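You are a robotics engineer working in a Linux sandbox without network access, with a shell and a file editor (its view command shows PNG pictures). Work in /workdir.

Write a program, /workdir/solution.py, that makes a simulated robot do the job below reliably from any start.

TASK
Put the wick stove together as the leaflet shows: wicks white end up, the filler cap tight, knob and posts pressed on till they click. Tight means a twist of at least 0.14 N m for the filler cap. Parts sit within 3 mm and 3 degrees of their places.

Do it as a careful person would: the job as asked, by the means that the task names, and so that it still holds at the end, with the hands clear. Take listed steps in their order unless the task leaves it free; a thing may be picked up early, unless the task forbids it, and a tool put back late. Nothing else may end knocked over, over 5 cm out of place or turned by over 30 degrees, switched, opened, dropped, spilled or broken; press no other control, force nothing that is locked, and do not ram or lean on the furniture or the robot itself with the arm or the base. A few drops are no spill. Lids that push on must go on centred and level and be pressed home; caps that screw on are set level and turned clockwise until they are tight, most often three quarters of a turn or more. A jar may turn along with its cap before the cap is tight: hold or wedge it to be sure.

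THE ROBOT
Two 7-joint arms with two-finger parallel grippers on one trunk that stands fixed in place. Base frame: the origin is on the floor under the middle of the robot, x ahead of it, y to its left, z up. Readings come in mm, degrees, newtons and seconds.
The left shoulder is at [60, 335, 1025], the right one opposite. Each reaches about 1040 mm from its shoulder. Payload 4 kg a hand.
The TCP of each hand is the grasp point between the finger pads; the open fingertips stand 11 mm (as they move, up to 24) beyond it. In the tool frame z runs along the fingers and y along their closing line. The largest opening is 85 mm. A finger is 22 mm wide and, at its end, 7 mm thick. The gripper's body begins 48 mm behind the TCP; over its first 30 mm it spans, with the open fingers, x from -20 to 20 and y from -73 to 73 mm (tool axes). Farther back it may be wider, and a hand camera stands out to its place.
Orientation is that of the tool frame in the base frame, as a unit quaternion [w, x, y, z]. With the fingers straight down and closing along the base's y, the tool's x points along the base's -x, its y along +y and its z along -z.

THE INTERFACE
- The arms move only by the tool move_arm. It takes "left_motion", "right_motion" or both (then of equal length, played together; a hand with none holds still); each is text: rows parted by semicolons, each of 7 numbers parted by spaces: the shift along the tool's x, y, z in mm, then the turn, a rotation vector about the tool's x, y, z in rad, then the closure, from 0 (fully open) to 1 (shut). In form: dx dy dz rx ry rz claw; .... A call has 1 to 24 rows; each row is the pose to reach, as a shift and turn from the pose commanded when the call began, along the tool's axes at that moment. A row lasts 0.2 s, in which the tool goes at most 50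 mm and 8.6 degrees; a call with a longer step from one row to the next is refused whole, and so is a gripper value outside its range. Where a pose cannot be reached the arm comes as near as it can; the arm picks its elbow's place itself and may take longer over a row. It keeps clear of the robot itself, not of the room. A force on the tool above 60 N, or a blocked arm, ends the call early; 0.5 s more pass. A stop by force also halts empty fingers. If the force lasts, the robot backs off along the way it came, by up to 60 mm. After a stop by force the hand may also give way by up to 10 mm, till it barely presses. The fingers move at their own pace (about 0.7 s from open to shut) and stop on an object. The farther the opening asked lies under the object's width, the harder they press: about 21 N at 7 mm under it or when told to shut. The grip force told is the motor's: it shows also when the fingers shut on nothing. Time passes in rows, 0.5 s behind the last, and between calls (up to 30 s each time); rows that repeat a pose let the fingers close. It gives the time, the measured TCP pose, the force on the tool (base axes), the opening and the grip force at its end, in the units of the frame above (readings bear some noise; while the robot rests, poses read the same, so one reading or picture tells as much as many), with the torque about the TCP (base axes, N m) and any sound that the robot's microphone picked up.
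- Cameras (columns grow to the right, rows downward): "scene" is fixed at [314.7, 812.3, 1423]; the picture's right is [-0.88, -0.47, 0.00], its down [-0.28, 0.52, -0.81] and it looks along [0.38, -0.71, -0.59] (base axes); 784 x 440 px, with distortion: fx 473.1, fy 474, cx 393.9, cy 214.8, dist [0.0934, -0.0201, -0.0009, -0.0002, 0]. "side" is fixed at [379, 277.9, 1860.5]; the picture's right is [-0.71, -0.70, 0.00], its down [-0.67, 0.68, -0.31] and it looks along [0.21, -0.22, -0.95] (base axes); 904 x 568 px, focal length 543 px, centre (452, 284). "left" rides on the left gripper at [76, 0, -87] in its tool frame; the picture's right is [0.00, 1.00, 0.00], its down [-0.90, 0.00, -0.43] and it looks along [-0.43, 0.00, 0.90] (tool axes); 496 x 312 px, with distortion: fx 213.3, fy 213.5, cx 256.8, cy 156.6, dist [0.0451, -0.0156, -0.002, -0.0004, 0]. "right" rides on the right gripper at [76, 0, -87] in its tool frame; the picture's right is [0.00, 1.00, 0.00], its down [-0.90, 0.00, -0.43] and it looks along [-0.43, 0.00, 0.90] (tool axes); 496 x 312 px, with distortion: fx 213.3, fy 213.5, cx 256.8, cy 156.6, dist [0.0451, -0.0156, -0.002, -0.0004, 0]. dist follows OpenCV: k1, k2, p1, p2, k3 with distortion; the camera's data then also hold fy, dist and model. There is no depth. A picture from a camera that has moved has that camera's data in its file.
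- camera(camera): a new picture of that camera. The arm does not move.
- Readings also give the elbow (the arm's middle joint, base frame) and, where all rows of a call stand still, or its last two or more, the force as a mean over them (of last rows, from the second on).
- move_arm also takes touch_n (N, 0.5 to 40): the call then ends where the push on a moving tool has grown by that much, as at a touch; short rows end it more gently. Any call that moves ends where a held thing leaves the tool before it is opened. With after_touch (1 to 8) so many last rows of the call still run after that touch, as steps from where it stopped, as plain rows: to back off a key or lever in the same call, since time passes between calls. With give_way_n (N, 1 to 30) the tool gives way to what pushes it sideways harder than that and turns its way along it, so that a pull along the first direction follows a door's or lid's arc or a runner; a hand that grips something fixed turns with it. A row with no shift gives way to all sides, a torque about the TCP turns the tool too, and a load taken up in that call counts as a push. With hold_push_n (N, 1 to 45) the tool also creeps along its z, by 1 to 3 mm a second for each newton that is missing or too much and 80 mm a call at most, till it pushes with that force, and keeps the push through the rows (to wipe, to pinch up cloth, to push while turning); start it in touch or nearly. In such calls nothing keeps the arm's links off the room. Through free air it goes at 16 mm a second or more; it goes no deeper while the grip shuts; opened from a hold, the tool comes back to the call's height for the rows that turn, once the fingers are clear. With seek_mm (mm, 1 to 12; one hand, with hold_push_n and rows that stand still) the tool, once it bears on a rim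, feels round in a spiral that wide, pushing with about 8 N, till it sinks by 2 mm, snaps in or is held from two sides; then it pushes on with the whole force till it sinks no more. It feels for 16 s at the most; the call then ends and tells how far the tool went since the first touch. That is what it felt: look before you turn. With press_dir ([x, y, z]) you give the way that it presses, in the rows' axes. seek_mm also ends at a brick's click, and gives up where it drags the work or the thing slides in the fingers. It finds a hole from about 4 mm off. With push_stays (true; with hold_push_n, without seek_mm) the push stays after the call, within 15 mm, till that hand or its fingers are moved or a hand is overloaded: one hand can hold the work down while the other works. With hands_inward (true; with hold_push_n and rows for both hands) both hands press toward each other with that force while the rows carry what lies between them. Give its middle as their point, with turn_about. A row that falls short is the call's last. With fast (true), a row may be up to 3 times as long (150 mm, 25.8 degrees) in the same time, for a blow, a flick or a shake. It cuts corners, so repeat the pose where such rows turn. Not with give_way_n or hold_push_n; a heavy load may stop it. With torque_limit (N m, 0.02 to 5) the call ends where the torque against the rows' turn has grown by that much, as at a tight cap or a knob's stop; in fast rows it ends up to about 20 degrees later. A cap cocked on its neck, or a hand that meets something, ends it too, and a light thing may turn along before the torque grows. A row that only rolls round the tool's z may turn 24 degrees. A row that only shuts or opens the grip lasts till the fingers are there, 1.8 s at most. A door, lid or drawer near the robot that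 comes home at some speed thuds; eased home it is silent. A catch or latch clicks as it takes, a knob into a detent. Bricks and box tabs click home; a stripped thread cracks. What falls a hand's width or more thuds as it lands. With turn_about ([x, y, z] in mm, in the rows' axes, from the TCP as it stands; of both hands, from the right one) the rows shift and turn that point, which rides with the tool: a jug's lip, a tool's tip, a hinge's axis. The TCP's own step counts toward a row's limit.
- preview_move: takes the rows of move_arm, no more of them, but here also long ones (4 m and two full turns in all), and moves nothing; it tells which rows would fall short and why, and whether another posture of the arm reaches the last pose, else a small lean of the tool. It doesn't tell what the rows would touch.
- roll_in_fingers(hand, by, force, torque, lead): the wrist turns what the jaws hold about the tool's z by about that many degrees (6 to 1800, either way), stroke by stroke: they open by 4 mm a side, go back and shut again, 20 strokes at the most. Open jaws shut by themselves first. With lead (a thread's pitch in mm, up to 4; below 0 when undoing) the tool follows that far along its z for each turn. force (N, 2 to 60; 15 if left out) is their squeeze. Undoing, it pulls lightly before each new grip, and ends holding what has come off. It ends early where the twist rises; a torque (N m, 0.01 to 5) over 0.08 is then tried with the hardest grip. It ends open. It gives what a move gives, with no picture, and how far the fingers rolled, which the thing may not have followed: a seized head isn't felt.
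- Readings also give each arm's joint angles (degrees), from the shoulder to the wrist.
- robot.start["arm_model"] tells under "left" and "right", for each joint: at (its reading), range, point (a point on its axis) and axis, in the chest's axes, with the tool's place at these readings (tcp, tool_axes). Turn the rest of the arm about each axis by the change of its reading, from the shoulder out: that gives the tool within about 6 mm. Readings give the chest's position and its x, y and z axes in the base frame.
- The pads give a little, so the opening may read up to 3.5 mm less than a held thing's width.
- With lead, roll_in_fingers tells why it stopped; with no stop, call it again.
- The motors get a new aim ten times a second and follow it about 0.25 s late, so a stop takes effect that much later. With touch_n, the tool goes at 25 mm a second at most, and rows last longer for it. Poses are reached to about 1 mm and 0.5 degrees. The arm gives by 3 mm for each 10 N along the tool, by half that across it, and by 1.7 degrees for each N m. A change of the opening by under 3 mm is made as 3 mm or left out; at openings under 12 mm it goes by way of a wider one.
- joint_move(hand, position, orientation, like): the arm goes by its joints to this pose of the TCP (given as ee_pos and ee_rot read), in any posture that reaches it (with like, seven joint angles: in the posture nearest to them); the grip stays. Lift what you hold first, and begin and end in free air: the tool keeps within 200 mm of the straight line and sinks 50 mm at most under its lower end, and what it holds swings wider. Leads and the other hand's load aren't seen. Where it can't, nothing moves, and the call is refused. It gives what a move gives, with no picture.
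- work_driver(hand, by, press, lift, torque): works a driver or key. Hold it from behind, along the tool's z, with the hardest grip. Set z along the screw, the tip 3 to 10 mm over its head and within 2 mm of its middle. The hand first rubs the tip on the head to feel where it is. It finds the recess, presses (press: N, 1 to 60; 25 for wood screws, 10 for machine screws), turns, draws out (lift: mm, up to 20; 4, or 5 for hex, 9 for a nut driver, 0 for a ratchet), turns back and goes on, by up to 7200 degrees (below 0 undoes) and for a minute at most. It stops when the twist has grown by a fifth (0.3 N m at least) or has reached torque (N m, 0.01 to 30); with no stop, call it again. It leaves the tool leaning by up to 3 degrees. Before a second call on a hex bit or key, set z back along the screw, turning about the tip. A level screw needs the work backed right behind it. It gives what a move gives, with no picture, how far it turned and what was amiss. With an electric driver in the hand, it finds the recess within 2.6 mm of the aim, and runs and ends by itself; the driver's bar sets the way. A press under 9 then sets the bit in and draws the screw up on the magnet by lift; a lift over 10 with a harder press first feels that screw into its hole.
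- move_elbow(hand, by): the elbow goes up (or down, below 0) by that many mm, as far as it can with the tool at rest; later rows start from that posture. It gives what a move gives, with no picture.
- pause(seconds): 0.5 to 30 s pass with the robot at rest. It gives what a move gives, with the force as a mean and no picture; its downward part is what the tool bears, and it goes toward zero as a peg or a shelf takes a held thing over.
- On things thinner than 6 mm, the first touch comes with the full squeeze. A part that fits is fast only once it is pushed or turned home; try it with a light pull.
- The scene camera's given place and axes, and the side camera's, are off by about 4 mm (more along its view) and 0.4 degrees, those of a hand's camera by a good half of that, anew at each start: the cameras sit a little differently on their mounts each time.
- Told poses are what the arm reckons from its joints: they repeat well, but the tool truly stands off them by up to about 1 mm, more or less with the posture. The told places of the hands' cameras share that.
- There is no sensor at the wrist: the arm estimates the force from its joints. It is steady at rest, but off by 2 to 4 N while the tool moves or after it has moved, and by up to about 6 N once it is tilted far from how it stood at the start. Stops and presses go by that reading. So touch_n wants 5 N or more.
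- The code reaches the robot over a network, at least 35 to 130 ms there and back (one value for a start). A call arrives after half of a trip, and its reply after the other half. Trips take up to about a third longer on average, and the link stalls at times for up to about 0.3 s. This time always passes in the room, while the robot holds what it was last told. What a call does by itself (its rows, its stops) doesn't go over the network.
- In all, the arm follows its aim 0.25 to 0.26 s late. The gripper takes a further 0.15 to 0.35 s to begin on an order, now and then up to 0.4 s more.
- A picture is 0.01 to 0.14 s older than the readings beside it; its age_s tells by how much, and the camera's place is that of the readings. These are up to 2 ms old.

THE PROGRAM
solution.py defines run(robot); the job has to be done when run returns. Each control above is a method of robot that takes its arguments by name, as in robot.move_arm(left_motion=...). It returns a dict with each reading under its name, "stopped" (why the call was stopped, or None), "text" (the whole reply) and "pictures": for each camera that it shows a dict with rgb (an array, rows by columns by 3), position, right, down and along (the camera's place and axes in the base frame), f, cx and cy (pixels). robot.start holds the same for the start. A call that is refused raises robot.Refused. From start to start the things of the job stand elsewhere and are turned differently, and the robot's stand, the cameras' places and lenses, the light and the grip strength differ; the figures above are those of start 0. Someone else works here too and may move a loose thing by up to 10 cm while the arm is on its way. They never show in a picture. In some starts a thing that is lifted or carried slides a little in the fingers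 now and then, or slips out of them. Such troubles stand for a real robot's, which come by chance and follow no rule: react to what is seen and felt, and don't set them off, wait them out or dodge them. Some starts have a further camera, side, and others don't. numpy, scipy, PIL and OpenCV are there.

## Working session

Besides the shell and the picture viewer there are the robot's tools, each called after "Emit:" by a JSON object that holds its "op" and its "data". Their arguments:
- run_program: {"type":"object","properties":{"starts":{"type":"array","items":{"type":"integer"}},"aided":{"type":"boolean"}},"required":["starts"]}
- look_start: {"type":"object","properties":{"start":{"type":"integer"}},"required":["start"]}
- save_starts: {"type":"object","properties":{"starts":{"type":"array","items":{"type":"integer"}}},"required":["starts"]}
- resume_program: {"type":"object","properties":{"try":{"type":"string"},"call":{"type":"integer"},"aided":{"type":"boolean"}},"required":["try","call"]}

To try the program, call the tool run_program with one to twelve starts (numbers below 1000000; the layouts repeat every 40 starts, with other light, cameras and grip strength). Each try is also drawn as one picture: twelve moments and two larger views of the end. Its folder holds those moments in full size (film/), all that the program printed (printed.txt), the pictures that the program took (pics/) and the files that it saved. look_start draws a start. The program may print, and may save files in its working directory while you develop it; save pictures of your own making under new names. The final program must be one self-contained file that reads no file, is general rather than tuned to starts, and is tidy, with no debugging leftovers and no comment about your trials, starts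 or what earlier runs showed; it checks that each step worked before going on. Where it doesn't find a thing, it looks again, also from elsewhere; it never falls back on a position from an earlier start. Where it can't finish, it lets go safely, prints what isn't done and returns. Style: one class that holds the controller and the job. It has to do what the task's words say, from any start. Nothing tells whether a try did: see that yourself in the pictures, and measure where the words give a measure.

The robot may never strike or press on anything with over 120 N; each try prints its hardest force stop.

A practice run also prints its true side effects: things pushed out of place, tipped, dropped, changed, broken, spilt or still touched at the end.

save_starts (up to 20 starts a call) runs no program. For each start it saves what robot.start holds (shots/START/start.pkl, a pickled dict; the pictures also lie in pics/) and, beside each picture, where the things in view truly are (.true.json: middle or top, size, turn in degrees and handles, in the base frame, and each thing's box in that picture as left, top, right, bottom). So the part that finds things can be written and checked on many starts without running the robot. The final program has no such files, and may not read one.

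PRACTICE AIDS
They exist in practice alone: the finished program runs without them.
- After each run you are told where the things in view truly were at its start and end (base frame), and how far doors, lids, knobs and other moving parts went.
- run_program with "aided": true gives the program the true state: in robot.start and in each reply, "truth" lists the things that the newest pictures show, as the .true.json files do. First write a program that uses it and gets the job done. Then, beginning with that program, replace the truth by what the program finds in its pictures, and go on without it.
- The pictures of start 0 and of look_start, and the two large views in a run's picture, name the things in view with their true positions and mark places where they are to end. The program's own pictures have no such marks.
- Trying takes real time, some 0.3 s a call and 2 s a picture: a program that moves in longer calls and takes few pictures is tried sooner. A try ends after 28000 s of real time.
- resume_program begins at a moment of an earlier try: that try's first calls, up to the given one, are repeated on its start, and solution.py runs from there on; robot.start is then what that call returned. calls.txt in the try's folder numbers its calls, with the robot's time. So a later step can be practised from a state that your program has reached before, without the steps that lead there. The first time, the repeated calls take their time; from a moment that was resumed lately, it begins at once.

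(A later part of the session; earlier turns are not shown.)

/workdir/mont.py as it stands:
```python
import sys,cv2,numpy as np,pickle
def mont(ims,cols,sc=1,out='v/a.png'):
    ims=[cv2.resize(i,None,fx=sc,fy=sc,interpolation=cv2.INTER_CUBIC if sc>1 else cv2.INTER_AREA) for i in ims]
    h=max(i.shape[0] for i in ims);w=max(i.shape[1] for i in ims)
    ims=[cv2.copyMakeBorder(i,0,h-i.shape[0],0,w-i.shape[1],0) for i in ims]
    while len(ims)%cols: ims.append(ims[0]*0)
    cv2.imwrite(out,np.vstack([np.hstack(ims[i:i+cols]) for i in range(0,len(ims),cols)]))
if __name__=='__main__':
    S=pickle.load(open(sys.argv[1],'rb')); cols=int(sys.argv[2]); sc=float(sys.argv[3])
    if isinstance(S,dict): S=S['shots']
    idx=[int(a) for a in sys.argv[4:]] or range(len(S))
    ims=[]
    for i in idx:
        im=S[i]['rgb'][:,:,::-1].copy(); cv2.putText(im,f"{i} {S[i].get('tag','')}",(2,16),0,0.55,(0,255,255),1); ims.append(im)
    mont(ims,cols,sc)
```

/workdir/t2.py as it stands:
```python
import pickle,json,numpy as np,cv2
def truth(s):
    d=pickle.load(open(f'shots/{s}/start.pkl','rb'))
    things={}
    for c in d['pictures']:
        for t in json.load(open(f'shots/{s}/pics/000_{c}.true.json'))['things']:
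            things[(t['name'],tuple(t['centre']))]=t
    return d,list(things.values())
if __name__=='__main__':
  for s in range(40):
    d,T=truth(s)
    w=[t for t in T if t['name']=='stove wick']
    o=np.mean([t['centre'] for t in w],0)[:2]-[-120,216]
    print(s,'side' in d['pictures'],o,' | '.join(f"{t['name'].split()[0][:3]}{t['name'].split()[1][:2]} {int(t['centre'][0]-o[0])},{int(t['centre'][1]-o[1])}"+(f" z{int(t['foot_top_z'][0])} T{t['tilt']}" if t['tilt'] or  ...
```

```bash
cd /workdir; cat src/d_views.py
```

```text
# ------------------------------------------------------------------ pictures

def make_view(picture, pose, tool, opening):
    """An undistorted picture taken from `pose`; `free` marks the pixels that the hand leaves open."""
    height, width = picture["rgb"].shape[:2]
    lens = np.array([[picture["f"], 0, picture["cx"]], [0, picture.get("fy", picture["f"]), picture["cy"]], [0, 0, 1]])
    x, y = cv2.initUndistortRectifyMap(lens, np.array(picture.get("dist", [0.0] * 5), float), None, lens,
                                       (width, height), cv2.CV_32FC1)
    image = cv2.remap(picture["rgb"].astype(np.float32), x, y, cv2.INTER_CUBIC, borderMode=cv2.BORDER_REPLICATE)
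    view = Record(image=image.clip(0, 255), lens=lens, pose=pose, eye=pose[:3, 3], maps={}, before=None)
    free = ((x > 3) & (x < width - 4) & (y > 3) & (y < height - 4)).astype(np.uint8)
    if tool is not None:
        for solid in hand_model(round(opening)).fingers:
            pixels = project(view, apply(tool, grid(*zip(solid.low, solid.high))))
            cv2.fillConvexPoly(free, cv2.convexHull(pixels.round().astype(np.int32)), 0)
    view.free = cv2.erode(free, np.ones((3, 3), np.uint8), borderValue=0) > 0
    tone = 85 * np.log(view.image + 80)
    grey = tone.mean(2, keepdims=True)
    view.tone = 0.8 * grey + 2.5 * (tone - grey)
    return view


def project(view, points):
    p = (points - view.eye) @ (view.pose[:3, :3] @ view.lens.T)
    return p[..., :2] / np.maximum(p[..., 2:], 1e-3)


def pixel_index(view, pixels):
    """Row and column of the nearest pixels; what lies outside falls on the border, which is never free."""
    height, width = view.free.shape
    return ((pixels[..., 1] + 0.5).clip(0, height - 1).astype(int),
            (pixels[..., 0] + 0.5).clip(0, width - 1).astype(int))


def unblocked(points, seen, eye, things):
    """Those of the seen points that no thing hides from the eye."""
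    for thing in things:
        back = inv(thing.pose)
        local, origin = apply(back, points), apply(back, eye[None])[0]
        near = seen & (norm(np.cross(unit(local - origin), thing.shape.middle - origin), axis=-1) < thing.shape.radius)
        if near.any():
            seen[near] = ~np.any([hides(solid, local[near], origin[None]) for solid in thing.shape.solids], axis=0)
    return seen


def outline(shape, poses, view, blockers=(), stride=1):
    """A model's edges as a view shows them, for one pose or many."""
    eye = apply(inv(poses), view.eye[None])
    edges = [np.broadcast_to(shape.edges[::stride], poses.shape[:-2] + shape.edges[::stride].shape)]
    for solid in shape.solids:
        if solid.round and solid.colour and solid.high - solid.low > 8:
            side = line((0, 0, solid.low), (0, 0, solid.high), max(3, solid.outer / 8))[::stride]
            bearing = np.degrees(np.arctan2(eye[..., 1], eye[..., 0]))
            spread = np.degrees(np.arccos(np.minimum(solid.outer / norm(eye[..., :2], axis=-1), 1)))
            for a in (bearing - spread, bearing + spread):
                edges.append(np.stack(np.broadcast_arrays(*polar(solid.outer, a), *side.T[2:]), -1))
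    edges = np.concatenate(edges, -2)
    points = apply(poses, edges[..., :3])
    pixels = project(view, points)
    steps = 10 * (project(view, apply(poses, edges[..., :3] + 0.1 * edges[..., 3:])) - pixels)
    exposed = unblocked(points, view.free[pixel_index(view, pixels)], view.eye, blockers)
    seen = exposed.copy()
    for solid in shape.solids:
        seen &= ~hides(solid, edges[..., :3], eye)
    full = norm(edges[..., 3:], axis=-1) * view.lens[0, 0] / norm(eye - shape.middle, axis=-1)
    return Record(points=points, pixels=pixels, normals=unit(steps[..., ::-1] * [1, -1]), seen=seen,
                  lengths=norm(steps, axis=-1) * seen, exposed=(full * exposed).sum(-1), whole=full.sum(-1))


def nearest_edges(view, pixels, normals, reach):
    """The offsets along the normals at which the picture has an edge, and the edges' contrast."""
    steps = np.arange(-reach - 2.5, reach + 2.51, 0.5)
    profile = 0
    for aside in (-1, 0, 1):
        spots = (pixels + aside * normals[:, ::-1] * [1, -1])[:, None] + steps[:, None] * normals[:, None]
        profile = profile + cv2.remap(view.tone, spots.astype(np.float32), None, cv2.INTER_CUBIC) / 3
    slope = 2 * norm(ndimage.gaussian_filter1d(profile, 1.3, axis=1, order=1), axis=2)
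    before, here, after = slope[:, :-2], slope[:, 1:-1], slope[:, 2:]
    steps = steps[1:-1]
    peaks = here * (here >= before) * (here > after) * (abs(steps) <= reach) * np.exp(-0.5 * (steps / reach) ** 2)
    best = np.arange(len(pixels)), peaks.argmax(1)
    bend = np.minimum(before[best] - 2 * here[best] + after[best], -1e-6)
    return steps[best[1]] + (0.25 * (before[best] - after[best]) / bend).clip(-0.5, 0.5), peaks[best]


def fit(things, views, sigma, reaches=(4, 3, 2, 1.5, 1.5), blockers=(), pivot=None):
    """The small common motion of some things that lays their edges on those of the pictures.

    sigma tells how far they may stray: along and about the axes of `pivot`.
    """
    pivot = shift(*middle(things[0])) if pivot is None else pivot
    axes, stiffness, change = pivot[:3, :3], np.diag(1 / np.square(sigma)), np.zeros(6)
    motion = np.eye(4)
    for reach in reaches:
        slopes, offsets, weights = [np.zeros((0, 6))], [[]], [[]]
        for view, thing in product(views, things):
            edges = outline(thing.shape, motion @ thing.pose, view, [other for other in blockers if other is not thing])
            if not edges.seen.any():
                continue
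            points, pixels, normals = edges.points[edges.seen], edges.pixels[edges.seen], edges.normals[edges.seen]
            offset, contrast = nearest_edges(view, pixels, normals, reach)
            pull = np.stack([((project(view, points + 0.1 * axis) - pixels) * normals).sum(1) * 10 for axis in axes.T], 1)
            slopes.append(np.c_[pull, np.radians(np.cross((points - pivot[:3, 3]) @ axes, pull))])
            offsets.append(offset)
            weights.append(contrast ** 2 / (contrast ** 2 + 25) * np.minimum(edges.lengths[edges.seen] / 2, 1))
        slopes, offsets, weights = (np.concatenate(v) for v in (slopes, offsets, weights))
        offsets = offsets + slopes @ change
        for scale in (reach, reach / 2, reach / 3, reach / 3):
            weighted = slopes.T * weights / (1 + ((offsets - slopes @ change) / scale) ** 2)
            change = np.linalg.solve(weighted @ slopes + stiffness, weighted @ offsets)
        motion = pivot @ shift(*change[:3]) @ turn(*change[3:]) @ inv(pivot)
    return motion


def fitted(shape, pose, views, sigma, **options):
    return fit([Record(shape=shape, pose=pose)], views, sigma, **options) @ pose


def calibrate(pictures, opening):
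    """Where a hand's camera truly sits in the tool frame, from the open fingers in its pictures."""
    tip, edges = fingertip(opening), []
    for y in (-opening / 2, opening / 2):
        s = np.sign(y)
        edges += [line((-11, y, tip - 33), (-11, y, tip - 6), 2), line((-7, y, tip), (7, y, tip), 2),
                  line((9.6, y + 2 * s, tip - 1.8), (9.6, y + 5 * s, tip - 1.8), 0.8),
                  line((11, y + 6.5 * s, tip - 5), (11, y + 6.5 * s, tip - 30), 2.5),
                  line((11, y + 2 * s, tip - 37.5), (11, y + 5.5 * s, tip - 37.5), 0.8)]
    views = [make_view(picture, CAMERA, None, opening) for picture in pictures]
    fingers = Record(solids=[], edges=np.concatenate(edges), middle=np.zeros(3))
    return inv(fitted(fingers, np.eye(4), views, [3] * 3 + [0.1] * 3, pivot=CAMERA,
                      reaches=(12, 10, 8, 6, 4, 3, 2, 1.5, 1.2, 1.2))) @ CAMERA
```

```bash
cd /workdir; cat src/e_search.py
```

```text
# ------------------------------------------------------------------ finding things

def board_colour(views):
    """The colour of the largest bright surface in the views; if it is burnt out, its hue is taken from its shade."""
    pixels = np.concatenate([view.image[view.free] for view in views]) + 1
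    low, high = np.percentile(pixels[:, 2], [76, 92])
    white = np.median(pixels[(pixels[:, 2] >= low) & (pixels[:, 2] <= high)], axis=0)
    shade = pixels[(pixels.max(1) < 240) & (pixels[:, 2] > 0.7 * white[2]) & (np.ptp(np.log(pixels / white), axis=1) < 0.2)]
    if white.max() > 245 and len(shade) > 100:
        white = np.median(shade / shade[:, 2:], axis=0) * white[2]
    return white


def colour_map(view, colour):
    """How well each pixel matches a colour, from 0 to 1."""
    if colour not in view.maps:
        r, g, b = np.log((cv2.GaussianBlur(view.image, (0, 0), 0.7) + 8) / (view.white + 8)).transpose(2, 0, 1)
        misses = [(value - value.clip(*limits)) / scale for value, limits, scale
                  in zip((r - g, b - g, (r + g + b) / 3), COLOURS[colour], (0.06, 0.06, 0.15))]
        view.maps[colour] = np.exp(-sum(miss ** 2 for miss in misses))
    return view.maps[colour]


def change_map(view):
    """How much each pixel differs from an earlier picture from the same place, from 0 to 1."""
    if "change" not in view.maps:
        old, level = view.before
        step = np.outer(view.eye - old.eye, UP) / (level - view.eye[2])
        warp = old.lens @ old.pose[:3, :3].T @ (np.eye(3) + step) @ view.pose[:3, :3] @ inv(view.lens)
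        then = cv2.warpPerspective(old.tone, warp, view.free.shape[::-1], flags=cv2.INTER_CUBIC | cv2.WARP_INVERSE_MAP)
        now, then = (cv2.GaussianBlur(tone, (0, 0), 0.8) for tone in (view.tone, then))
        noise = np.median(norm(now - then - cv2.blur(now - then, (15, 15)), axis=2)[view.free])
        broad = cv2.medianBlur((128 + 2 * (now - then)).clip(0, 255).astype(np.uint8), 19) / np.float32(2) - 64
        slope = norm(np.hypot(*np.gradient(then, axis=(0, 1))), axis=2)
        change = np.maximum(norm(now - then - broad, axis=2) - 1.5 * noise - 0.4 * slope, 0)
        view.maps["change"] = change / (change + 2 * noise + 2)
    return view.maps["change"]


def sheen_map(view):
    """How much bluer each pixel is than its surroundings, from 0 to 1: steel that lies flat mirrors the ceiling."""
    if "sheen" not in view.maps:
        blue = (128 + 2 * cv2.GaussianBlur(view.tone[..., 2] - view.tone[..., 0], (0, 0), 0.7)).clip(0, 255)
        excess = np.maximum(blue - cv2.medianBlur(blue.astype(np.uint8), 23) - 6, 0)
        view.maps["sheen"] = excess / (excess + 25)
    return view.maps["sheen"]


def cue_map(shape, view):
    """What gives a thing away: its main colour or, for a thin shiny rod, that it wasn't there before."""
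    if shape.rod:
        return change_map(view) if view.before else None
    return colour_map(view, shape.colour)


def edge_map(view, spread):
    """How clearly there is an edge near each pixel, from 0 to 1, for eight directions of its normal."""
    if spread not in view.maps:
        dx, dy = (ndimage.gaussian_filter(view.tone, (0.8, 0.8, 0), order) for order in ((0, 1, 0), (1, 0, 0)))
        slopes = [norm(dx * x + dy * y, axis=2) for x, y in zip(*np.float32(polar(1, np.arange(0, 180, 22.5))))]
        grain = cv2.GaussianBlur(np.min(slopes, axis=0), (0, 0), 4)
        layers = []
        for k, slope in enumerate(slopes):
            contrast = np.maximum(slope - slopes[k - 4] - 1.6 * grain, 0)
            layer = contrast / (contrast + 1.5 + cv2.GaussianBlur(slope, (0, 0), 4))
            wide = cv2.dilate(layer, np.ones((2 * spread + 1,) * 2, np.uint8))
            layers.append((layer + cv2.GaussianBlur(wide, (0, 0), 0.4 + spread / 2) * 2) / 3)
        view.maps[spread] = np.dstack(layers)
    return view.maps[spread]


def coverage(points, views, maps, blockers=()):
    """The mean of one map per view over the places where the views show some points."""
    total, count = 0, 0
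    for view, values in zip(views, maps):
        if values is not None:
            index = pixel_index(view, project(view, points))
            shown = unblocked(points, view.free[index], view.eye, blockers)
            total, count = total + (values[index] * shown).sum(-1), count + shown.sum(-1)
    return total / (count + 0.4 * points.shape[-2])


def evidence(shape, poses, views, spread=0, blockers=(), stride=1):
    """How well the pictures bear out a model at each pose: its edges, weighed by its cue."""
    found, expected = 0, 0
    for view in views:
        edges = outline(shape, poses, view, blockers, stride)
        layer = np.round(np.arctan2(edges.normals[..., 1], edges.normals[..., 0]) / np.pi * 8).astype(int) % 8
        found += (edge_map(view, spread)[(*pixel_index(view, edges.pixels), layer)] * edges.lengths).sum(-1)
        expected += (edges.lengths.sum(-1) + 0.5 * edges.exposed + 0.5 * edges.whole / len(views)) / 2
    if shape.rod:
        steel = apply(poses, line((0, 0, 0), (0, 0, shape.solids[0].high), 3)[:, :3])
        found *= 1 + coverage(steel, views, [sheen_map(view) for view in views], blockers) * (1 - poses[..., 2, 2] ** 2)
    maps = [cue_map(shape, view) for view in views]
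    if all(values is None for values in maps):
        return found / expected
    cue = coverage(apply(poses, shape.spots[::stride]), views, maps, blockers)
    return found / expected * (2 * cue if shape.rod else 0.25 + 0.9 * cue)


def proposals(shape, views, low, high, turns, known):
    """For each orientation, the poses at which most of the model's main colour stands out in the views.

    Its middle lies between low and high in x and y, its lowest point between them in z.
    """
    cell = shape.cell
    pad = int(shape.radius / cell) + 2
    count = np.ceil((high - low) / cell).astype(int) + 1
    lowest = apply(turns, shape.points - shape.middle)[..., 2].min(1)
    steps = np.round((apply(turns, shape.spots - shape.middle) - lowest[:, None, None] * UP) / cell).astype(int) + [pad, pad, 0]
    size = count + [2 * pad, 2 * pad, steps[..., 2].max()]
    cells = low + cell * (grid(*map(np.arange, size)) - [pad, pad, 0])
    volume = coverage(cells[:, None], views, [cue_map(shape, view) for view in views]).astype(np.float32)
    around = ndimage.gaussian_filter(volume.reshape(size), (3, 3, 0))
    busy = volume > 0.1
    volume[busy] *= separation(known, cells[busy], 1) > 0
    volume = np.ascontiguousarray((volume.reshape(size) - 0.7 * around).transpose(2, 0, 1))
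    poses = []
    for rotation, offsets, foot in zip(turns, steps, lowest):
        match = sum(volume[z:z + count[2], x:x + count[0], y:y + count[1]] for x, y, z in offsets)
        best = match.max(0)
        x, y = np.nonzero(best == ndimage.maximum_filter(best, 5))
        top = np.argsort(-best[x, y])[:2 + 600 // len(turns)]
        places = low + cell * np.c_[x[top], y[top], match[:, x[top], y[top]].argmax(0)] - foot * UP
        poses.append(shift(*places.T) @ rotation @ shift(*-shape.middle))
    return np.concatenate(poses)


def distinct(shape, poses, scores, count):
    """The best poses that differ from one another."""
    marks = apply(poses, shape.middle + np.array([[0, 0, 0], [0, 0, 20], [20 * bool(shape.spin), 0, 0]]))
    scores, chosen = scores.copy(), []
    while len(chosen) < count and scores.max() > 0:
        chosen.append(scores.argmax())
        scores[norm(marks - marks[chosen[-1]], axis=2).max(1) < 9] = 0
    return poses[chosen]


def clearance(shape, poses, known):
    """The gap between a thing and the nearest known one; below 0 where they overlap."""
    return separation(known, apply(poses, np.concatenate([shape.edges[::2, :3], shape.spots])), 12).min(-1)


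def footing(shape, poses, known):
    """1 where a thing stands or lies on something; less where it leans, floats or sinks in."""
    gap = clearance(shape, poses, known) if known else 0
    lean = shape.radius * np.radians((angle(poses[..., :3, 2], UP) + 45) % 90 - 45)
    return (0.5 + 0.5 / (1 + (gap / np.where(gap > 0, 8, 6)) ** 2)) / (1 + (lean / 75) ** 2)


def climb(shape, poses, views, known):
    """Better each pose by trying others around it, in ever smaller steps."""
    random = np.random.default_rng(0)
    lean = min(14, np.degrees(1.5 * shape.cell / shape.radius))
    size = np.array([shape.cell] * 3 + [lean * (not shape.level)] * 2 + [lean])
    for scale, spread in ((1, 2), (0.8, 2), (0.6, 1), (0.4, 1), (0.3, 1)):
        steps = (random.normal(size=(50, 6)) * size * scale * (np.arange(50) > 0)[:, None]).T
        tries = poses[:, None] @ shift(*shape.middle) @ shift(*steps[:3]) @ turn(*steps[3:]) @ shift(*-shape.middle)
        scores = evidence(shape, tries, views, spread, stride=2) * footing(shape, tries, known)
        poses = tries[np.arange(len(poses)), scores.argmax(1)]
    return poses


def laid_down(shape, pose, known):
    """The nearest pose in which a thing stands or lies flat on what is under it."""
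    axis = pose[:3, 2]
    flat = np.sign(axis[2]) * UP if abs(axis[2]) > 0.7 else axis * [1, 1, 0]
    centre = shift(*apply(pose, shape.middle[None])[0])
    pose = centre @ swing(axis, flat) @ inv(centre) @ pose
    heights = shift(z=np.arange(9, -9, -0.5)) @ pose
    return heights[np.argmax(clearance(shape, heights, known) < 0.25)]


def settle(shape, pose, views, known, flat):
    """Fit a rough pose to the pictures, flat on its support or at any lean, and find its turn about its axis."""
    sigma = [5, 5, 0.1 if known else 5, 0.01, 0.01, 8] if flat else [5, 5, 5, 10, 10, 10]
    if flat and known:
        pose = laid_down(shape, pose, known)
    pose = fitted(shape, pose, views, sigma, blockers=known)
    if shape.spin:
        turned = pose @ turn(z=np.arange(0, shape.spin, 2))
        pose = fitted(shape, turned[evidence(shape, turned, views, 1).argmax()], views, sigma, blockers=known)
    return right_way_round(shape, pose, views, known) if shape.rod else pose


def right_way_round(shape, pose, views, known):
    """Slide a rod along its axis, either end first, to where its ends match the pictures best."""
    ends = np.array([np.eye(4), shift(z=shape.height) @ turn(y=180)])
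    poses = (pose @ shift(z=np.arange(-24, 25))[:, None] @ ends).reshape(-1, 4, 4)
    scores = evidence(shape, poses, views, 0, known) * footing(shape, poses, known) * (1 + 0.2 * poses[:, 2, 2])
    blueness = [view.tone[..., 2] - view.tone[..., 0] for view in views]
    body, top = (coverage(apply(poses, skin(solid, 2.5, inset=True)), views, blueness, known) for solid in shape.solids)
    if shape.solids[1].colour == "cotton":
        scores *= 1 + np.tanh((body - top) / 20) * (1 - poses[:, 2, 2] ** 2)
    return poses[scores.argmax()]


def search(shape, views, low, high, known, sockets=()):
    """The pose of a thing that the views bear out best, and how well they do.

    It rests on something in the region from low to high, or sits in one of the sockets.
    """
    axes = directions(15)
    axes = axes[axes[:, 2] > -0.1] if shape.reversible else axes
    turns = turn(z=np.arange(0, 180, 5)) if shape.level else swing(UP, axes)
    poses = proposals(shape, views, np.array(low, float), np.array(high, float), turns, known)
    scores = evidence(shape, poses, views, 2, stride=2) * footing(shape, poses, known)
    poses = climb(shape, distinct(shape, poses, scores, 14), views, known)
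    poses = distinct(shape, poses, evidence(shape, poses, views, 1) * footing(shape, poses, known), 5)
    ways = [True] if shape.level else [True, False]
    poses = np.array([settle(shape, pose, views, known, flat) for pose in poses for flat in ways])
    scores = evidence(shape, poses, views, 0, known) * footing(shape, poses, known) * np.resize(np.where(ways, 1, 0.95), len(poses))
    found = list(zip(poses, scores))
    for pose in sockets:
        pose = fitted(shape, pose, views, [1.5, 1.5, 2, 1, 1, 1], blockers=known)
        found.append((pose, 1.05 * evidence(shape, pose, views, 0, known)))
    return max(found, key=lambda pair: pair[1])
```

```bash
cd /workdir; cat src/f_plan.py; cat lib.py; cat collect.py
```

```text
# ------------------------------------------------------------------ planning

HOVER = 45      # how far behind its grasp a hand takes a last look


def room(tools, opening, things, horizon=70):
    """How near the hand comes to any of the things, at each tool pose."""
    hand = hand_model(round(opening))
    return (separation(things, apply(tools, hand.points), horizon) - hand.room).min(-1)


def crowding(gaps):
    """What it costs to pass things at these gaps."""
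    return np.where(gaps < 0.6, np.inf, (np.maximum(7 - gaps, 0) / 6) ** 2)


def effort(arm, tools, rise=0):
    """What it costs an arm to reach tool poses and to rise from them."""
    across = np.maximum(-arm.side * tools[..., 1, 3] - 100, 0) / 200
    return (strain(arm.shoulder, tools) + strain(arm.shoulder, shift(z=rise) @ tools)) / 2 + across ** 4


@lru_cache(maxsize=None)
def holds(name):
    """The ways to hold a part: the tool's poses in its frame, with their grips, costs and levers."""
    part, found = make_thing(name, np.eye(4)), []
    for grip in part.shape.grips:
        tip = fingertip(grip.width)
        pads = [(0, grip.depth), (0, grip.depth / 2), (0, 1)] + [(s * (11 - c), c) for c in (5.5, 3.7, 2.3) for s in (-1, 1)]
        ways = np.array([(anchor, x, depth, pitch, flip) for anchor, (x, depth), pitch, flip in product(
            grip.anchors, pads, range(-180, 180, 15), (0, 180) if grip.x or grip.y else (0,))])
        anchor, x, depth, pitch, flip = ways.T
        tools = (turn(z=grip.yaw) @ shift(grip.x, grip.y, anchor) @ turn(z=flip) @ turn(y=pitch) @ DOWN
                 @ shift(-x, 0, depth - tip))
        heights = np.arange(grip.low, grip.high) + 0.5
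        on_pad = apply(inv(tools) @ turn(z=grip.yaw), grid([grip.x], [grip.y], heights))
        touching = (abs(on_pad[..., 0]) <= 11) & (on_pad[..., 2] <= tip)
        contact = np.maximum(touching.sum(1), 0.1)
        cost = (8 / np.minimum(contact, 22) + np.minimum(abs(pitch), 45) / (45 if grip.y else 90)
                + abs(anchor - grip.anchors[0]) / 60 + abs(x) / 25 + (grip.depth - depth) / 40)
        lever = abs(touching @ heights / contact - part.shape.middle[2]) * part.shape.height / 150 / contact
        for k in np.nonzero((contact >= 4) & (room(tools, grip.width + 6, [part]) > 0))[0]:
            found.append(Record(tool=tools[k], grip=grip, cost=cost[k], lever=lever[k]))
    return found


def cheapest(costs, extra):
    """The index with the least total cost, and that cost; `extra` is asked for as few indices as need be."""
    best = None, np.inf
    order = np.argsort(costs)
    for batch in np.split(order, range(6, len(order), 6)):
        batch = batch[costs[batch] < best[1]]
        if not len(batch):
            break
        totals = costs[batch] + extra(batch)
        best = min(best, (batch[totals.argmin()], totals.min()), key=lambda pair: pair[1])
    return best


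def plan_transfer(arms, thing, target, obstacles, drops=(0,)):
    """How best to take a thing and to set it down at a target, letting go at one of the heights `drops` over it."""
    shape, ways = thing.shape, holds(thing.name)
    turns = turn(z=np.arange(0, 360, shape.spin or 15))
    goals = np.concatenate([target @ turns] * len(drops))
    heights = np.repeat(drops, len(turns))
    ends = [np.eye(4)] + [shift(z=shape.height) @ turn(y=180)] * shape.reversible
    held = np.array([way.tool for way in ways])[:, None]
    tips = np.array([grid([-11, 11], [-way.grip.width / 2 - 4, way.grip.width / 2 + 4], [fingertip(way.grip.width)])
                     for way in ways])[:, None]
    options = []
    for arm, end in product(arms, ends):
        pose = thing.pose @ end
        tools = pose @ turns @ held, shift(z=heights) @ goals @ held
        costs = [effort(arm, tools[0], HOVER + 15), effort(arm, tools[1], shape.rise + 10) + heights / 30]
        for cost, poses in zip(costs, tools):
            cost[np.isfinite(cost)] += np.where(
                separation(obstacles, apply(poses, tips)[np.isfinite(cost)], 1).min(1) < 0.6, np.inf, 0)
        lean = max(np.hypot(*pose[:2, 2]), np.hypot(*target[:2, 2]))
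        for k, way in enumerate(ways):
            base = way.cost + lean * way.lever + 0.3 * arm.parked
            options.append(Record(bound=base + costs[0][k].min() + costs[1][k].min(), base=base, arm=arm, pose=pose,
                                  grip=way.grip, picks=tools[0][k], places=tools[1][k], costs=[c[k] for c in costs]))
    best = None
    backs = shift(z=-np.array([0, HOVER / 2, HOVER]))
    for option in sorted(options, key=lambda option: option.bound)[:300]:
        if option.bound >= (best.cost if best else np.inf):
            break
        grip, here = option.grip, make_thing(thing.name, option.pose)

        def near_pick(opening):
            return lambda k: np.maximum(
                crowding(room(option.picks[k, None] @ backs, opening, obstacles).min(1)),
                crowding(4 + room(option.picks[k, None] @ backs, opening, [here]).min(1)))

        def near_place(k):
            path = np.concatenate([option.places[k, None] @ backs, shift(z=np.array([15, 35])) @ option.places[k, None]], 1)
            return crowding(room(path, grip.release, obstacles).min(1))

        (pick, pick_cost), opening = min(
            ((cheapest(option.costs[0] + 0.6 * (spare < 16), near_pick(grip.width + spare)), grip.width + spare)
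             for spare in (16, 9)), key=lambda pair: pair[0][1])
        place, place_cost = cheapest(option.costs[1], near_place) if pick is not None else (None, np.inf)
        cost = option.base + pick_cost + place_cost
        if cost < (best.cost if best else np.inf):
            best = Record(cost=cost, arm=option.arm, grip=grip, opening=opening, pose=option.pose, drop=heights[place],
                          grasp=inv(option.pose) @ option.picks[pick], goal=goals[place] @ inv(turns[pick]))
    return best


def plan_look(arms, target, distance, obstacles, slant=30, unlike=None):
    """The arm and tool pose from which to look at the middle of some points, unlike an earlier view if given."""
    yaw, pitch, roll = grid(np.arange(0, 360, 15), np.arange(-10, 61, 10), [-20, 0, 20]).T
    tools = turn(z=yaw) @ turn(y=pitch) @ turn(x=roll) @ DOWN
    rays = (tools @ CAMERA)[:, :3, :3] @ unit(np.array([0, -0.14, 1]))
    eyes = target.mean(0) - distance * rays
    tools[:, :3, 3] = eyes - (tools @ CAMERA)[:, :3, 3]
    costs = (angle(rays, -UP) - slant) ** 2 / 400 + abs(roll) / 100 + abs(yaw - 180) / (30 * slant)
    if unlike:
        costs += np.maximum(50 - angle(rays, target.mean(0) - unlike.eye), 0) ** 2 / 200

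    def extra(batch):
        shown = [unblocked(target, np.ones(len(target), bool), eye, obstacles).mean() for eye in eyes[batch]]
        return crowding(room(tools[batch], OPEN, obstacles, 90) - 22) + 6 * (1 - np.array(shown))

    (index, cost), arm = min(((cheapest(costs + effort(arm, tools, 40) + 0.8 * arm.parked, extra), arm) for arm in arms),
                             key=lambda pair: pair[0][1])
    return (arm, tools[index]) if np.isfinite(cost) else None


def coordinates(arm, tool):
    """A tool pose as place, lean and roll, the roll counted so that the wrist never winds up."""
    lean = swing(-UP, tool[:3, 2])
    x, y, _ = -(inv(lean) @ tool)[:3, 0]
    out = tool[:3, 3] - WRIST * tool[:3, 2] - arm.shoulder
    bearing = np.degrees(np.arctan2(out[1], out[0]))
    return np.r_[tool[:3, 3], rotation_vector(lean)[:2], (np.degrees(np.arctan2(y, x)) - bearing) % 360 + bearing]


def interpolate(arm, waypoints, step, twist=7.5):
    """Tool poses after the first waypoint along all the others, at most `step` mm and `twist` degrees apart."""
    marks = np.array([coordinates(arm, tool) for tool in waypoints])
    legs = np.diff(marks, axis=0)
    reached = np.r_[0, np.cumsum(np.maximum(norm(legs[:, :3], axis=1) / step, norm(legs[:, 3:], axis=1) / twist) + 1e-6)]
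    x, y, z, lean_x, lean_y, roll = (np.interp(span(0, reached[-1], 1)[1:], reached, values) for values in marks.T)
    return shift(x, y, z) @ turn(lean_x, lean_y) @ turn(z=roll) @ DOWN


def plan_route(arm, start, goal, opening, load, obstacles, margin):
    """Poses from over the start to over the goal that keep the hand and its load a margin above all things."""
    tools = np.concatenate([[start], interpolate(arm, [start, goal], 25, 12)])
    hand = hand_model(round(opening))
    points = apply(tools, np.concatenate([hand.points, load]))
    needs = np.r_[hand.room, np.zeros(len(load))] + margin
    lifts = np.maximum(max(apply(t.pose, t.shape.points)[:, 2].max() for t in obstacles) + margin - points[..., 2].min(1), 0)
    sinking = lifts > 0
    while sinking.any():
        gaps = (separation(obstacles, points[sinking] + lifts[sinking, None, None] * UP, 130) - needs).min(1)
        lifts[sinking] = np.maximum(lifts[sinking] - np.maximum(gaps + 4, 0), 0)
        sinking[sinking] = (gaps > 0) & (lifts[sinking] > 0)
    for first, last in combinations(range(len(lifts)), 2):
        lifts[first:last + 1] = np.maximum(lifts[first:last + 1], np.linspace(lifts[first], lifts[last], last - first + 1))
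    return shift(z=lifts) @ tools
import glob
exec(compile(''.join(open(f).read() for f in sorted(glob.glob('/workdir/src/[a-g]_*.py'))),'src','exec'))

import pickle,sys
def things(r):
    t=r.get('truth') or []
    return t['things'] if isinstance(t,dict) else t
class C:
    def __init__(s,robot):
        s.r=robot; s.last=robot.start; s.shots=[]; s.w={'left':85,'right':85}
        s.sh={'left':np.array([60,335,1025.]),'right':np.array([60,-335,1025.])}
    def tool(s,h):
        T=shift(*s.last[h+'_ee_pos']); T[:3,:3]=Rotation.from_quat(np.roll(s.last[h+'_ee_rot'],-1)).as_matrix(); return T
    def params(s,h,T):
        t=swing(-UP,T[:3,2]); flat=inv(t)@T; yaw=np.degrees(np.arctan2(-flat[1,0],-flat[0,0]))
        d=T[:3,3]-WRIST*T[:3,2]-s.sh[h]; az=np.degrees(np.arctan2(d[1],d[0])); yaw=(yaw-az)%360+az
        return np.r_[T[:3,3],yaw,(turn(z=-yaw)[:3,:3]@rotation_vector(t))[:2]]
    def go(s,h,T,w=None,hold=1,step=45,**kw):
        T0=s.tool(h); a,b=s.params(h,T0),s.params(h,T); n=int(max(1,np.ceil(norm((b-a)[:3])/step),np.ceil(norm((b-a)[3:])/7.5)))
        if w is not None: s.w[h]=w
        q=a+(b-a)*np.r_[np.arange(1,n+1)/n,[1]*hold][:,None]; P=shift(*q[:,:3].T)@turn(z=q[:,3])@turn(q[:,4],q[:,5])@DOWN
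        for i in range(0,len(P),20):
            D=inv(s.tool(h))@P[i:i+20]
            s.last=s.r.move_arm(**{h+'_motion':';'.join(' '.join(f'{v:.4f}' for v in [*d[:3,3],*np.radians(rotation_vector(d)),1-s.w[h]/85]) for d in D)},**kw)
            if s.last['stopped'] or 'reach' in s.last['text']: s.log.write(str(s.last['text'][-250:])+'\n'); break
    def shot(s,h,tag):
        r=s.r.camera(camera=h); p=dict(r['pictures'][h]); p.update(tag=tag,cam=h,tool=s.tool(h),width=s.last[h+'_grip_width'],truth=things(r),joints=s.last[h+'_joint angles'],elbow=s.last[h+'_elbow']); s.shots.append(p)
    def view(s,h,X,dist,tag,unlike=None,floor=None):
        g=grid(np.arange(0,360,15),np.arange(-10,51,10),[-20,0,20]); R=turn(z=g[:,0])@turn(y=g[:,1])@turn(x=g[:,2])@DOWN
        aim=unit(np.array([0,-0.14,1])); Cm=R@CAMERA; ray=Cm[:,:3,:3]@aim
        T=R.copy(); T[:,:3,3]=X-dist*ray-Cm[:,:3,3]
        up=T.copy(); up[:,2,3]=np.maximum(up[:,2,3],950)
        cost=strain(s.sh[h],T)+0.3*strain(s.sh[h],up)+(angle(ray,-UP)-(10 if tag=='survey' else 30))**2/400+abs(g[:,2])/100+abs((g[:,0]-180))/(100 if tag=='survey' else 900)
        if unlike is not None: cost+=np.maximum(0,50-angle(ray,unlike))**2/200
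        H=hand_model(85)
        for i in np.argsort(cost):
            if np.isinf(cost[i]): return
            P=apply(T[i],H.points)
            if min((distance(o,P)-H.room).min() for o in s.obst)>20: break
        s.to(h,T[i]); s.shot(h,tag); return ray[i]
    def to(s,h,T,w=None):
        cur=s.tool(h)
        if cur[2,3]<950: s.go(h,shift(z=950-cur[2,3])@cur,hold=0)
        if T[2,3]<950: s.go(h,shift(z=950-T[2,3])@T,hold=0,w=w)
        s.go(h,T,w=w)
    def park(s,h):
        cur=s.tool(h)
        if cur[2,3]<950: s.go(h,shift(z=950-cur[2,3])@cur,hold=0)
        sg=1 if h=='left' else -1
        s.go(h,shift(380,sg*480,1080)@turn(z=180+sg*20)@DOWN,w=85)

def run(robot):
    s=C(robot); s.log=open('log.txt','w'); T=things(robot.start)
    O=np.mean([t['centre'] for t in T if t['name']=='stove wick'],0)[:2]-[-120,216]; S=O+[39.5,-20.5]
    rng=np.random.default_rng(int(sum(abs(t['centre'][0]*t['yaw']) for t in T)))
    def obst(T,skip=None): s.obst=[tube(120,0,806,at=S),tube(70,0,858,at=S),box((O[0]-27,O[0]-13),(O[1]-417,O[1]-(360 if skip and skip['name']=='support post' else 323)),(0,907)),box((O[0]+270,2000),(-2000,2000),(0,1050))]+[tube(max(t['size'][:2])/2+(10 if t['tilt'] else 0),0,t['foot_top_z'][1],at=t['centre'][:2]) for t in T if t is not skip]
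    obst(T)
    for h in HANDS:
        q=Rotation.from_matrix((turn(z=180)@DOWN)[:3,:3]).as_quat()
        s.last=robot.joint_move(hand=h,position=[380,480 if h=='left' else -480,1080],orientation=list(np.roll(q,1)),like=[0,10,0,90,0,80,0])
    def tour(T,only,tag):
      for h,sg in (('left',1),('right',-1)):
        for y in (340,110): s.view(h,np.array([S[0]-30,S[1]+sg*y,742]),440,'survey'); s.shots[-1]['phase']=tag
        n0=len(s.shots)
        if not tag: r=s.view(h,np.r_[S,848],210,'stove')
        for t in only:
            n=t['name']
            if (t['centre'][1]>S[1]+60)!=(h=='left') or t['centre'][2]<700: continue
            X=np.array(t['centre']); d=175+max(t['size'])*0.4
            if n=='support post' and not tag: X=X+[0,-40,0]
            k=len(s.shots); r=s.view(h,X,d,n); s.view(h,X,d,n,r)
            for v in s.shots[k:]: v['of']=t
        if h=='left' and not tag: X=np.r_[O+[-120,216],780]; r=s.view(h,X,190,'wicks')
        for v in s.shots[n0:]: v['phase']=tag
        s.park(h)
    tour(T,[t for t in T if t['name']!='stove wick'],0)
    # let some parts fall
    W=[t for t in T if t['name']=='stove wick']
    pick=[W[0],W[7],W[3]]+[t for t in T if t['name']=='support post']+[t for t in T if t['name'] in rng.choice(['wick knob','filler cap','flame spreader','inner chimney'],2,replace=False) and not t['tilt']]
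    for t in pick:
        n=t['name']; h='left' if t['centre'][1]>S[1]+60 else 'right'; obst(T,t)
        w,low={'stove wick':(8,46),'support post':(12,130),'wick knob':(26,3),'filler cap':(30,3),'flame spreader':(12,11),'inner chimney':(58,60)}[n]
        P=shift(*t['centre'][:2],t['foot_top_z'][0]+low+fingertip(w))@turn(z=np.arange(0,360,15))@DOWN; H=hand_model(w+14)
        c=strain(s.sh[h],P)+strain(s.sh[h],shift(z=100)@P)+[0 if min((distance(o,apply(p,H.points))-H.room).min() for o in s.obst)>3 else np.inf for p in P]
        if np.isinf(c.min()): continue
        p=P[c.argmin()]; s.to(h,shift(z=50)@p,w=w+14); s.go(h,shift(z=50)@p); s.shot(h,'hover '+n); s.go(h,p,step=20,touch_n=8); s.go(h,p,w=0,hold=2)
        q=shift(z=max(885-t['foot_top_z'][0],0) if n!='support post' else 90)@p; s.go(h,q); s.shot(h,'held '+n)
        f=rng.uniform(0.2,1.0 if n=='stove wick' else 0.6); q=shift(*(S-q[:2,3])*f)@q
        if np.isfinite(strain(s.sh[h],q)): s.go(h,q); s.shot(h,'held '+n)
        cur=s.tool(h); d=unit(np.r_[S-cur[:2,3],0])*70*(1 if norm(S-cur[:2,3])>170 else -1); s.go(h,shift(*d)@shift(z=10)@cur,w=min(85,w+30),hold=1,step=14); s.park(h)
    T2=[]
    for c in ('scene','side'):
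        try: r=robot.camera(camera=c)
        except robot.Refused: continue
        s.shots.append(dict(r['pictures'][c],tag=c,cam=c,phase=1))
        T2+=[t for t in things(r) if t['centre'] not in [u['centre'] for u in T2]]
    obst(T2)
    tour(T2,[t for t in T2 if min(norm(np.array(t['centre'])-u['centre']) for u in T if u['name']==t['name'])>10],1)
    pickle.dump(dict(shots=s.shots,truth=[T,T2],O=O),open('shots.pkl','wb'))
```

View /workdir/start0/pics/000_side.png

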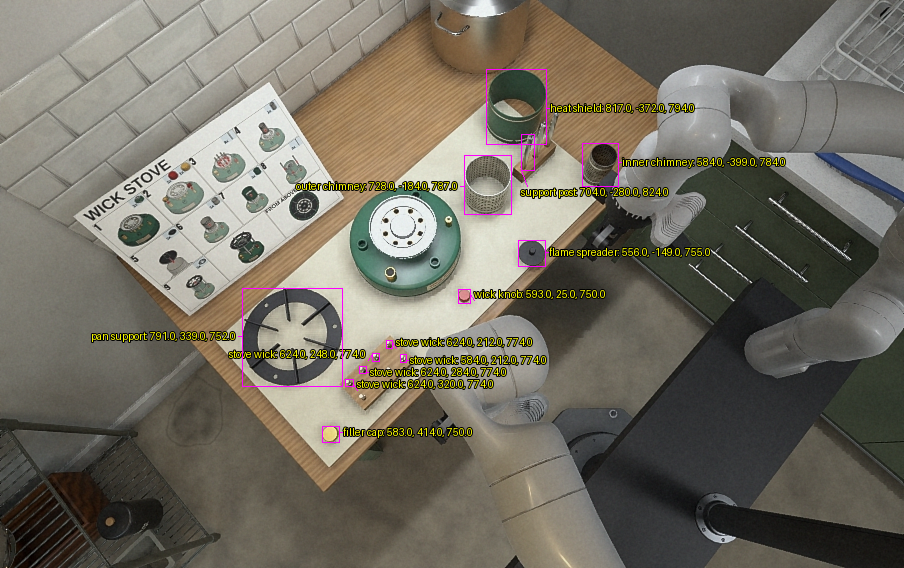

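```bash
cd /workdir; ls runs runs/* | head -60; cat dev.py; cat x2.py; cat x6.py
```

```text
runs:
003_start9
004_start0
005_start10
006_start17
007_start1
008_start1
009_start1
010_start1
011_start1
012_start10
013_start1
013_start14
013_start18
013_start22
013_start26
013_start29
014_start9
015_start13
015_start27
015_start5
015_start9
016_start12
016_start15
016_start22
016_start31
016_start33
016_start38
016_start4

runs/003_start9:
pics

runs/004_start0:
calls.txt
film
film.png
pics
printed.txt
shots.pkl
solution.py

runs/005_start10:
calls.txt
film
film.png
pics
printed.txt
shots.pkl
solution.py

runs/006_start17:
calls.txt
film
film.png
pics
printed.txt
shots.pkl
solution.py

import pickle,glob,numpy as np,cv2
from mont import mont
from t3 import proj
DS={int(f.split('start')[1].split('/')[0]):f for f in sorted(glob.glob('runs/01[56]_*/shots.pkl'))}
def load(s): return pickle.load(open(DS[s],'rb'))
def cropat(v,X,w,size=160):
    u=proj(v,X); w=w*v['f']/np.linalg.norm(v['position']-X)
    M=np.array([[size/w,0,size/2-u[0]*size/w],[0,size/w,size/2-u[1]*size/w]])
    return cv2.warpAffine(v['rgb'][:,:,::-1],M,(size,size),flags=cv2.INTER_CUBIC)
from lib import *
np.set_printoptions(precision=2,suppress=True,linewidth=200)
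def campose(v):
    C=np.eye(4);C[:3]=np.column_stack([v[k] for k in ('right','down','along','position')]); return C
def prep(s,mode='tool'):
    d=load(s); d['mount']={}
    for h in HANDS:
        V=[v for v in d['shots'] if v['cam']==h and v['width']>84][:3]
        d['mount'][h]=calibrate(V,V[0]['width'])
    for v in d['shots']:
        if v['cam'] not in HANDS: continue
        T=campose(v)@inv(CAMERA)
        if mode=='tool': T[:3,3]=v['tool'][:3,3]
        v['T']=T; v['view']=make_view(v,T@d['mount'][v['cam']],T,v['width']); v['view'].hand=v['cam']
    return d
def show(view,items,X=None,w=None,size=240,mask=False,img=None):
    im=(view.image[:,:,::-1] if img is None else np.dstack([img*255]*3)).clip(0,255).astype(np.uint8).copy()
    if mask: im[~view.free]=im[~view.free]//2+np.array([100,0,0],np.uint8)
    if X is None: M=np.array([[1.,0,0],[0,1,0]]); sz=im.shape[1::-1]
    else:
        u=project(view,np.array(X,float)); k=size/(w*view.lens[0,0]/norm(view.eye-X)); M=np.array([[k,0,size/2-u[0]*k],[0,k,size/2-u[1]*k]]); sz=(size,size)
    im=cv2.warpAffine(im,M,sz,flags=cv2.INTER_CUBIC)
    for shape,pose,*c in items:
        e=outline(shape,pose,view); px,seen=e.pixels,e.seen
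        for p in px[seen]@M[:,:2].T+M[:,2]: cv2.circle(im,tuple((p*16).astype(int)),14,c[0] if c else (255,0,255),-1,cv2.LINE_AA,4)
    return im
def label(im,t): cv2.putText(im,t,(2,12),0,0.42,(0,255,255),1); return im
NAME={'stove wick':'wick','wick knob':'knob','support post':'post'}
def whiten(d):
    for h in HANDS:
        V=[v['view'] for v in d['shots'] if v['cam']==h]; W=board_colour(V[:2])
        for v in V: v.white=W
def thing(n,pose): return Record(name=n,shape=MODELS[n],pose=pose)
def mid(t): return apply(t.pose,t.shape.middle[None])[0]
def cmp(t,T):
    c=[u for u in T if NAME.get(u['name'],u['name'])==t.name]
    if not c: return ''
    P=apply(t.pose,t.shape.points); m=(P.min(0)+P.max(0))/2
    u=min(c,key=lambda u:norm(m-u['centre'])); return f"err {m-u['centre']} tilt {angle(t.pose[:3,2],UP):.0f}/{u['tilt']}"
from dev import *
import time,sys
PARTS=['heat shield','pan support','outer chimney','inner chimney','flame spreader','filler cap','knob']
def bad(t,T,tol,ttol):
    c=[u for u in T if NAME.get(u['name'],u['name'])==t.name]
    if not c: return False
    P=apply(t.pose,t.shape.points); m=(P.min(0)+P.max(0))/2; u=min(c,key=lambda u:norm(m-u['centre'])); a=angle(t.pose[:3,2],UP); b=u['tilt']
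    if t.shape.reversible: a,b=min(a,180-a),min(b,180-b)
    return norm(m-u['centre'])>tol or abs(a-b)>ttol
if __name__=='__main__':
  for s in map(int,sys.argv[1:]):
    d=prep(s); whiten(d)
    V=[v['view'] for v in d['shots'] if v['tag']=='survey' and v['phase']==0]
    S=np.r_[d['O']+[40,-20],742]; P=fitted(MODELS['stove'],shift(*S),V+[v['view'] for v in d['shots'] if v['tag']=='stove'],[5,5,5,.01,.01,3]); S=P[:3,3]
    known=[thing('stove',P),thing('bench',P)]; out=f'{s} survey '
    for n in ['wick block','post block']+PARTS:
        lo,hi=(S+[-200,-400,0],S+[110,400,0]) if 'block' in n else (S+[-250,-600,-12],S+[190,470,0])
        P,sc=search(MODELS[n],V,lo,hi,known); t=thing(n,P); known.append(t); out+=f'{sc:.2f} '
        if bad(t,d['truth'][0],8,180): print(' S',s,n,f'{sc:.2f}',cmp(t,d['truth'][0]))
        if 'block' in n: known+=[thing(n[:4],P@shift(*p)) for p in (WICK_STANDS if n[0]=='w' else POST_STANDS)]
    out+=' close '
    for n in PARTS:
        vs=[v for v in d['shots'] if NAME.get(v['tag'],v['tag'])==n and v['phase']==0]; t=[t for t in known if t.name==n][0]
        c=np.array(vs[0]['of']['centre']); T=[u for v in vs[-1:] for u in v['truth']]
        t.pose,sc=search(t.shape,[v['view'] for v in vs],np.r_[c[:2]-60,S[2]-12],np.r_[c[:2]+60,S[2]],[k for k in known if k is not t]); out+=f'{sc:.2f} '
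        if bad(t,T,3.5,6): print(' C',s,n,f'{sc:.2f}',cmp(t,T))
    print(out); pickle.dump([(t.name,t.pose) for t in known],open(f'v/known{s}.pkl','wb'))
from dev import *
from t2 import truth
import sys,time
out=''
for s in range(int(sys.argv[1]),40,2):
    d,T=truth(s); W=[t['centre'] for t in T if t['name']=='stove wick']
    V=[]
    for c,p in d['pictures'].items():
        if c=='side': continue
        tool=campose(p)@inv(CAMERA) if c in HANDS else None
        v=make_view(p,campose(p),tool,85); v.white=board_colour([v]); V.append(v)
    t0=time.time(); P,sc=search(MODELS['stove'],V,[400,-350,690],[950,350,790],[])
    S=np.array([max(w[0] for w in W)+140,0,742]); posts=[t['centre'] for t in T if t['name']=='support post']
    e=P[:3,3]-S; out+=f"{s}:{sc:.2f} {e[0]:.0f},{(P[1,3]+236+18-np.array(W)[:,1]+18)[0]%36-18:.0f},{e[2]:.0f} y{rotation_vector(P)[2]:.0f} | "
print(out,time.time()-t0)
```

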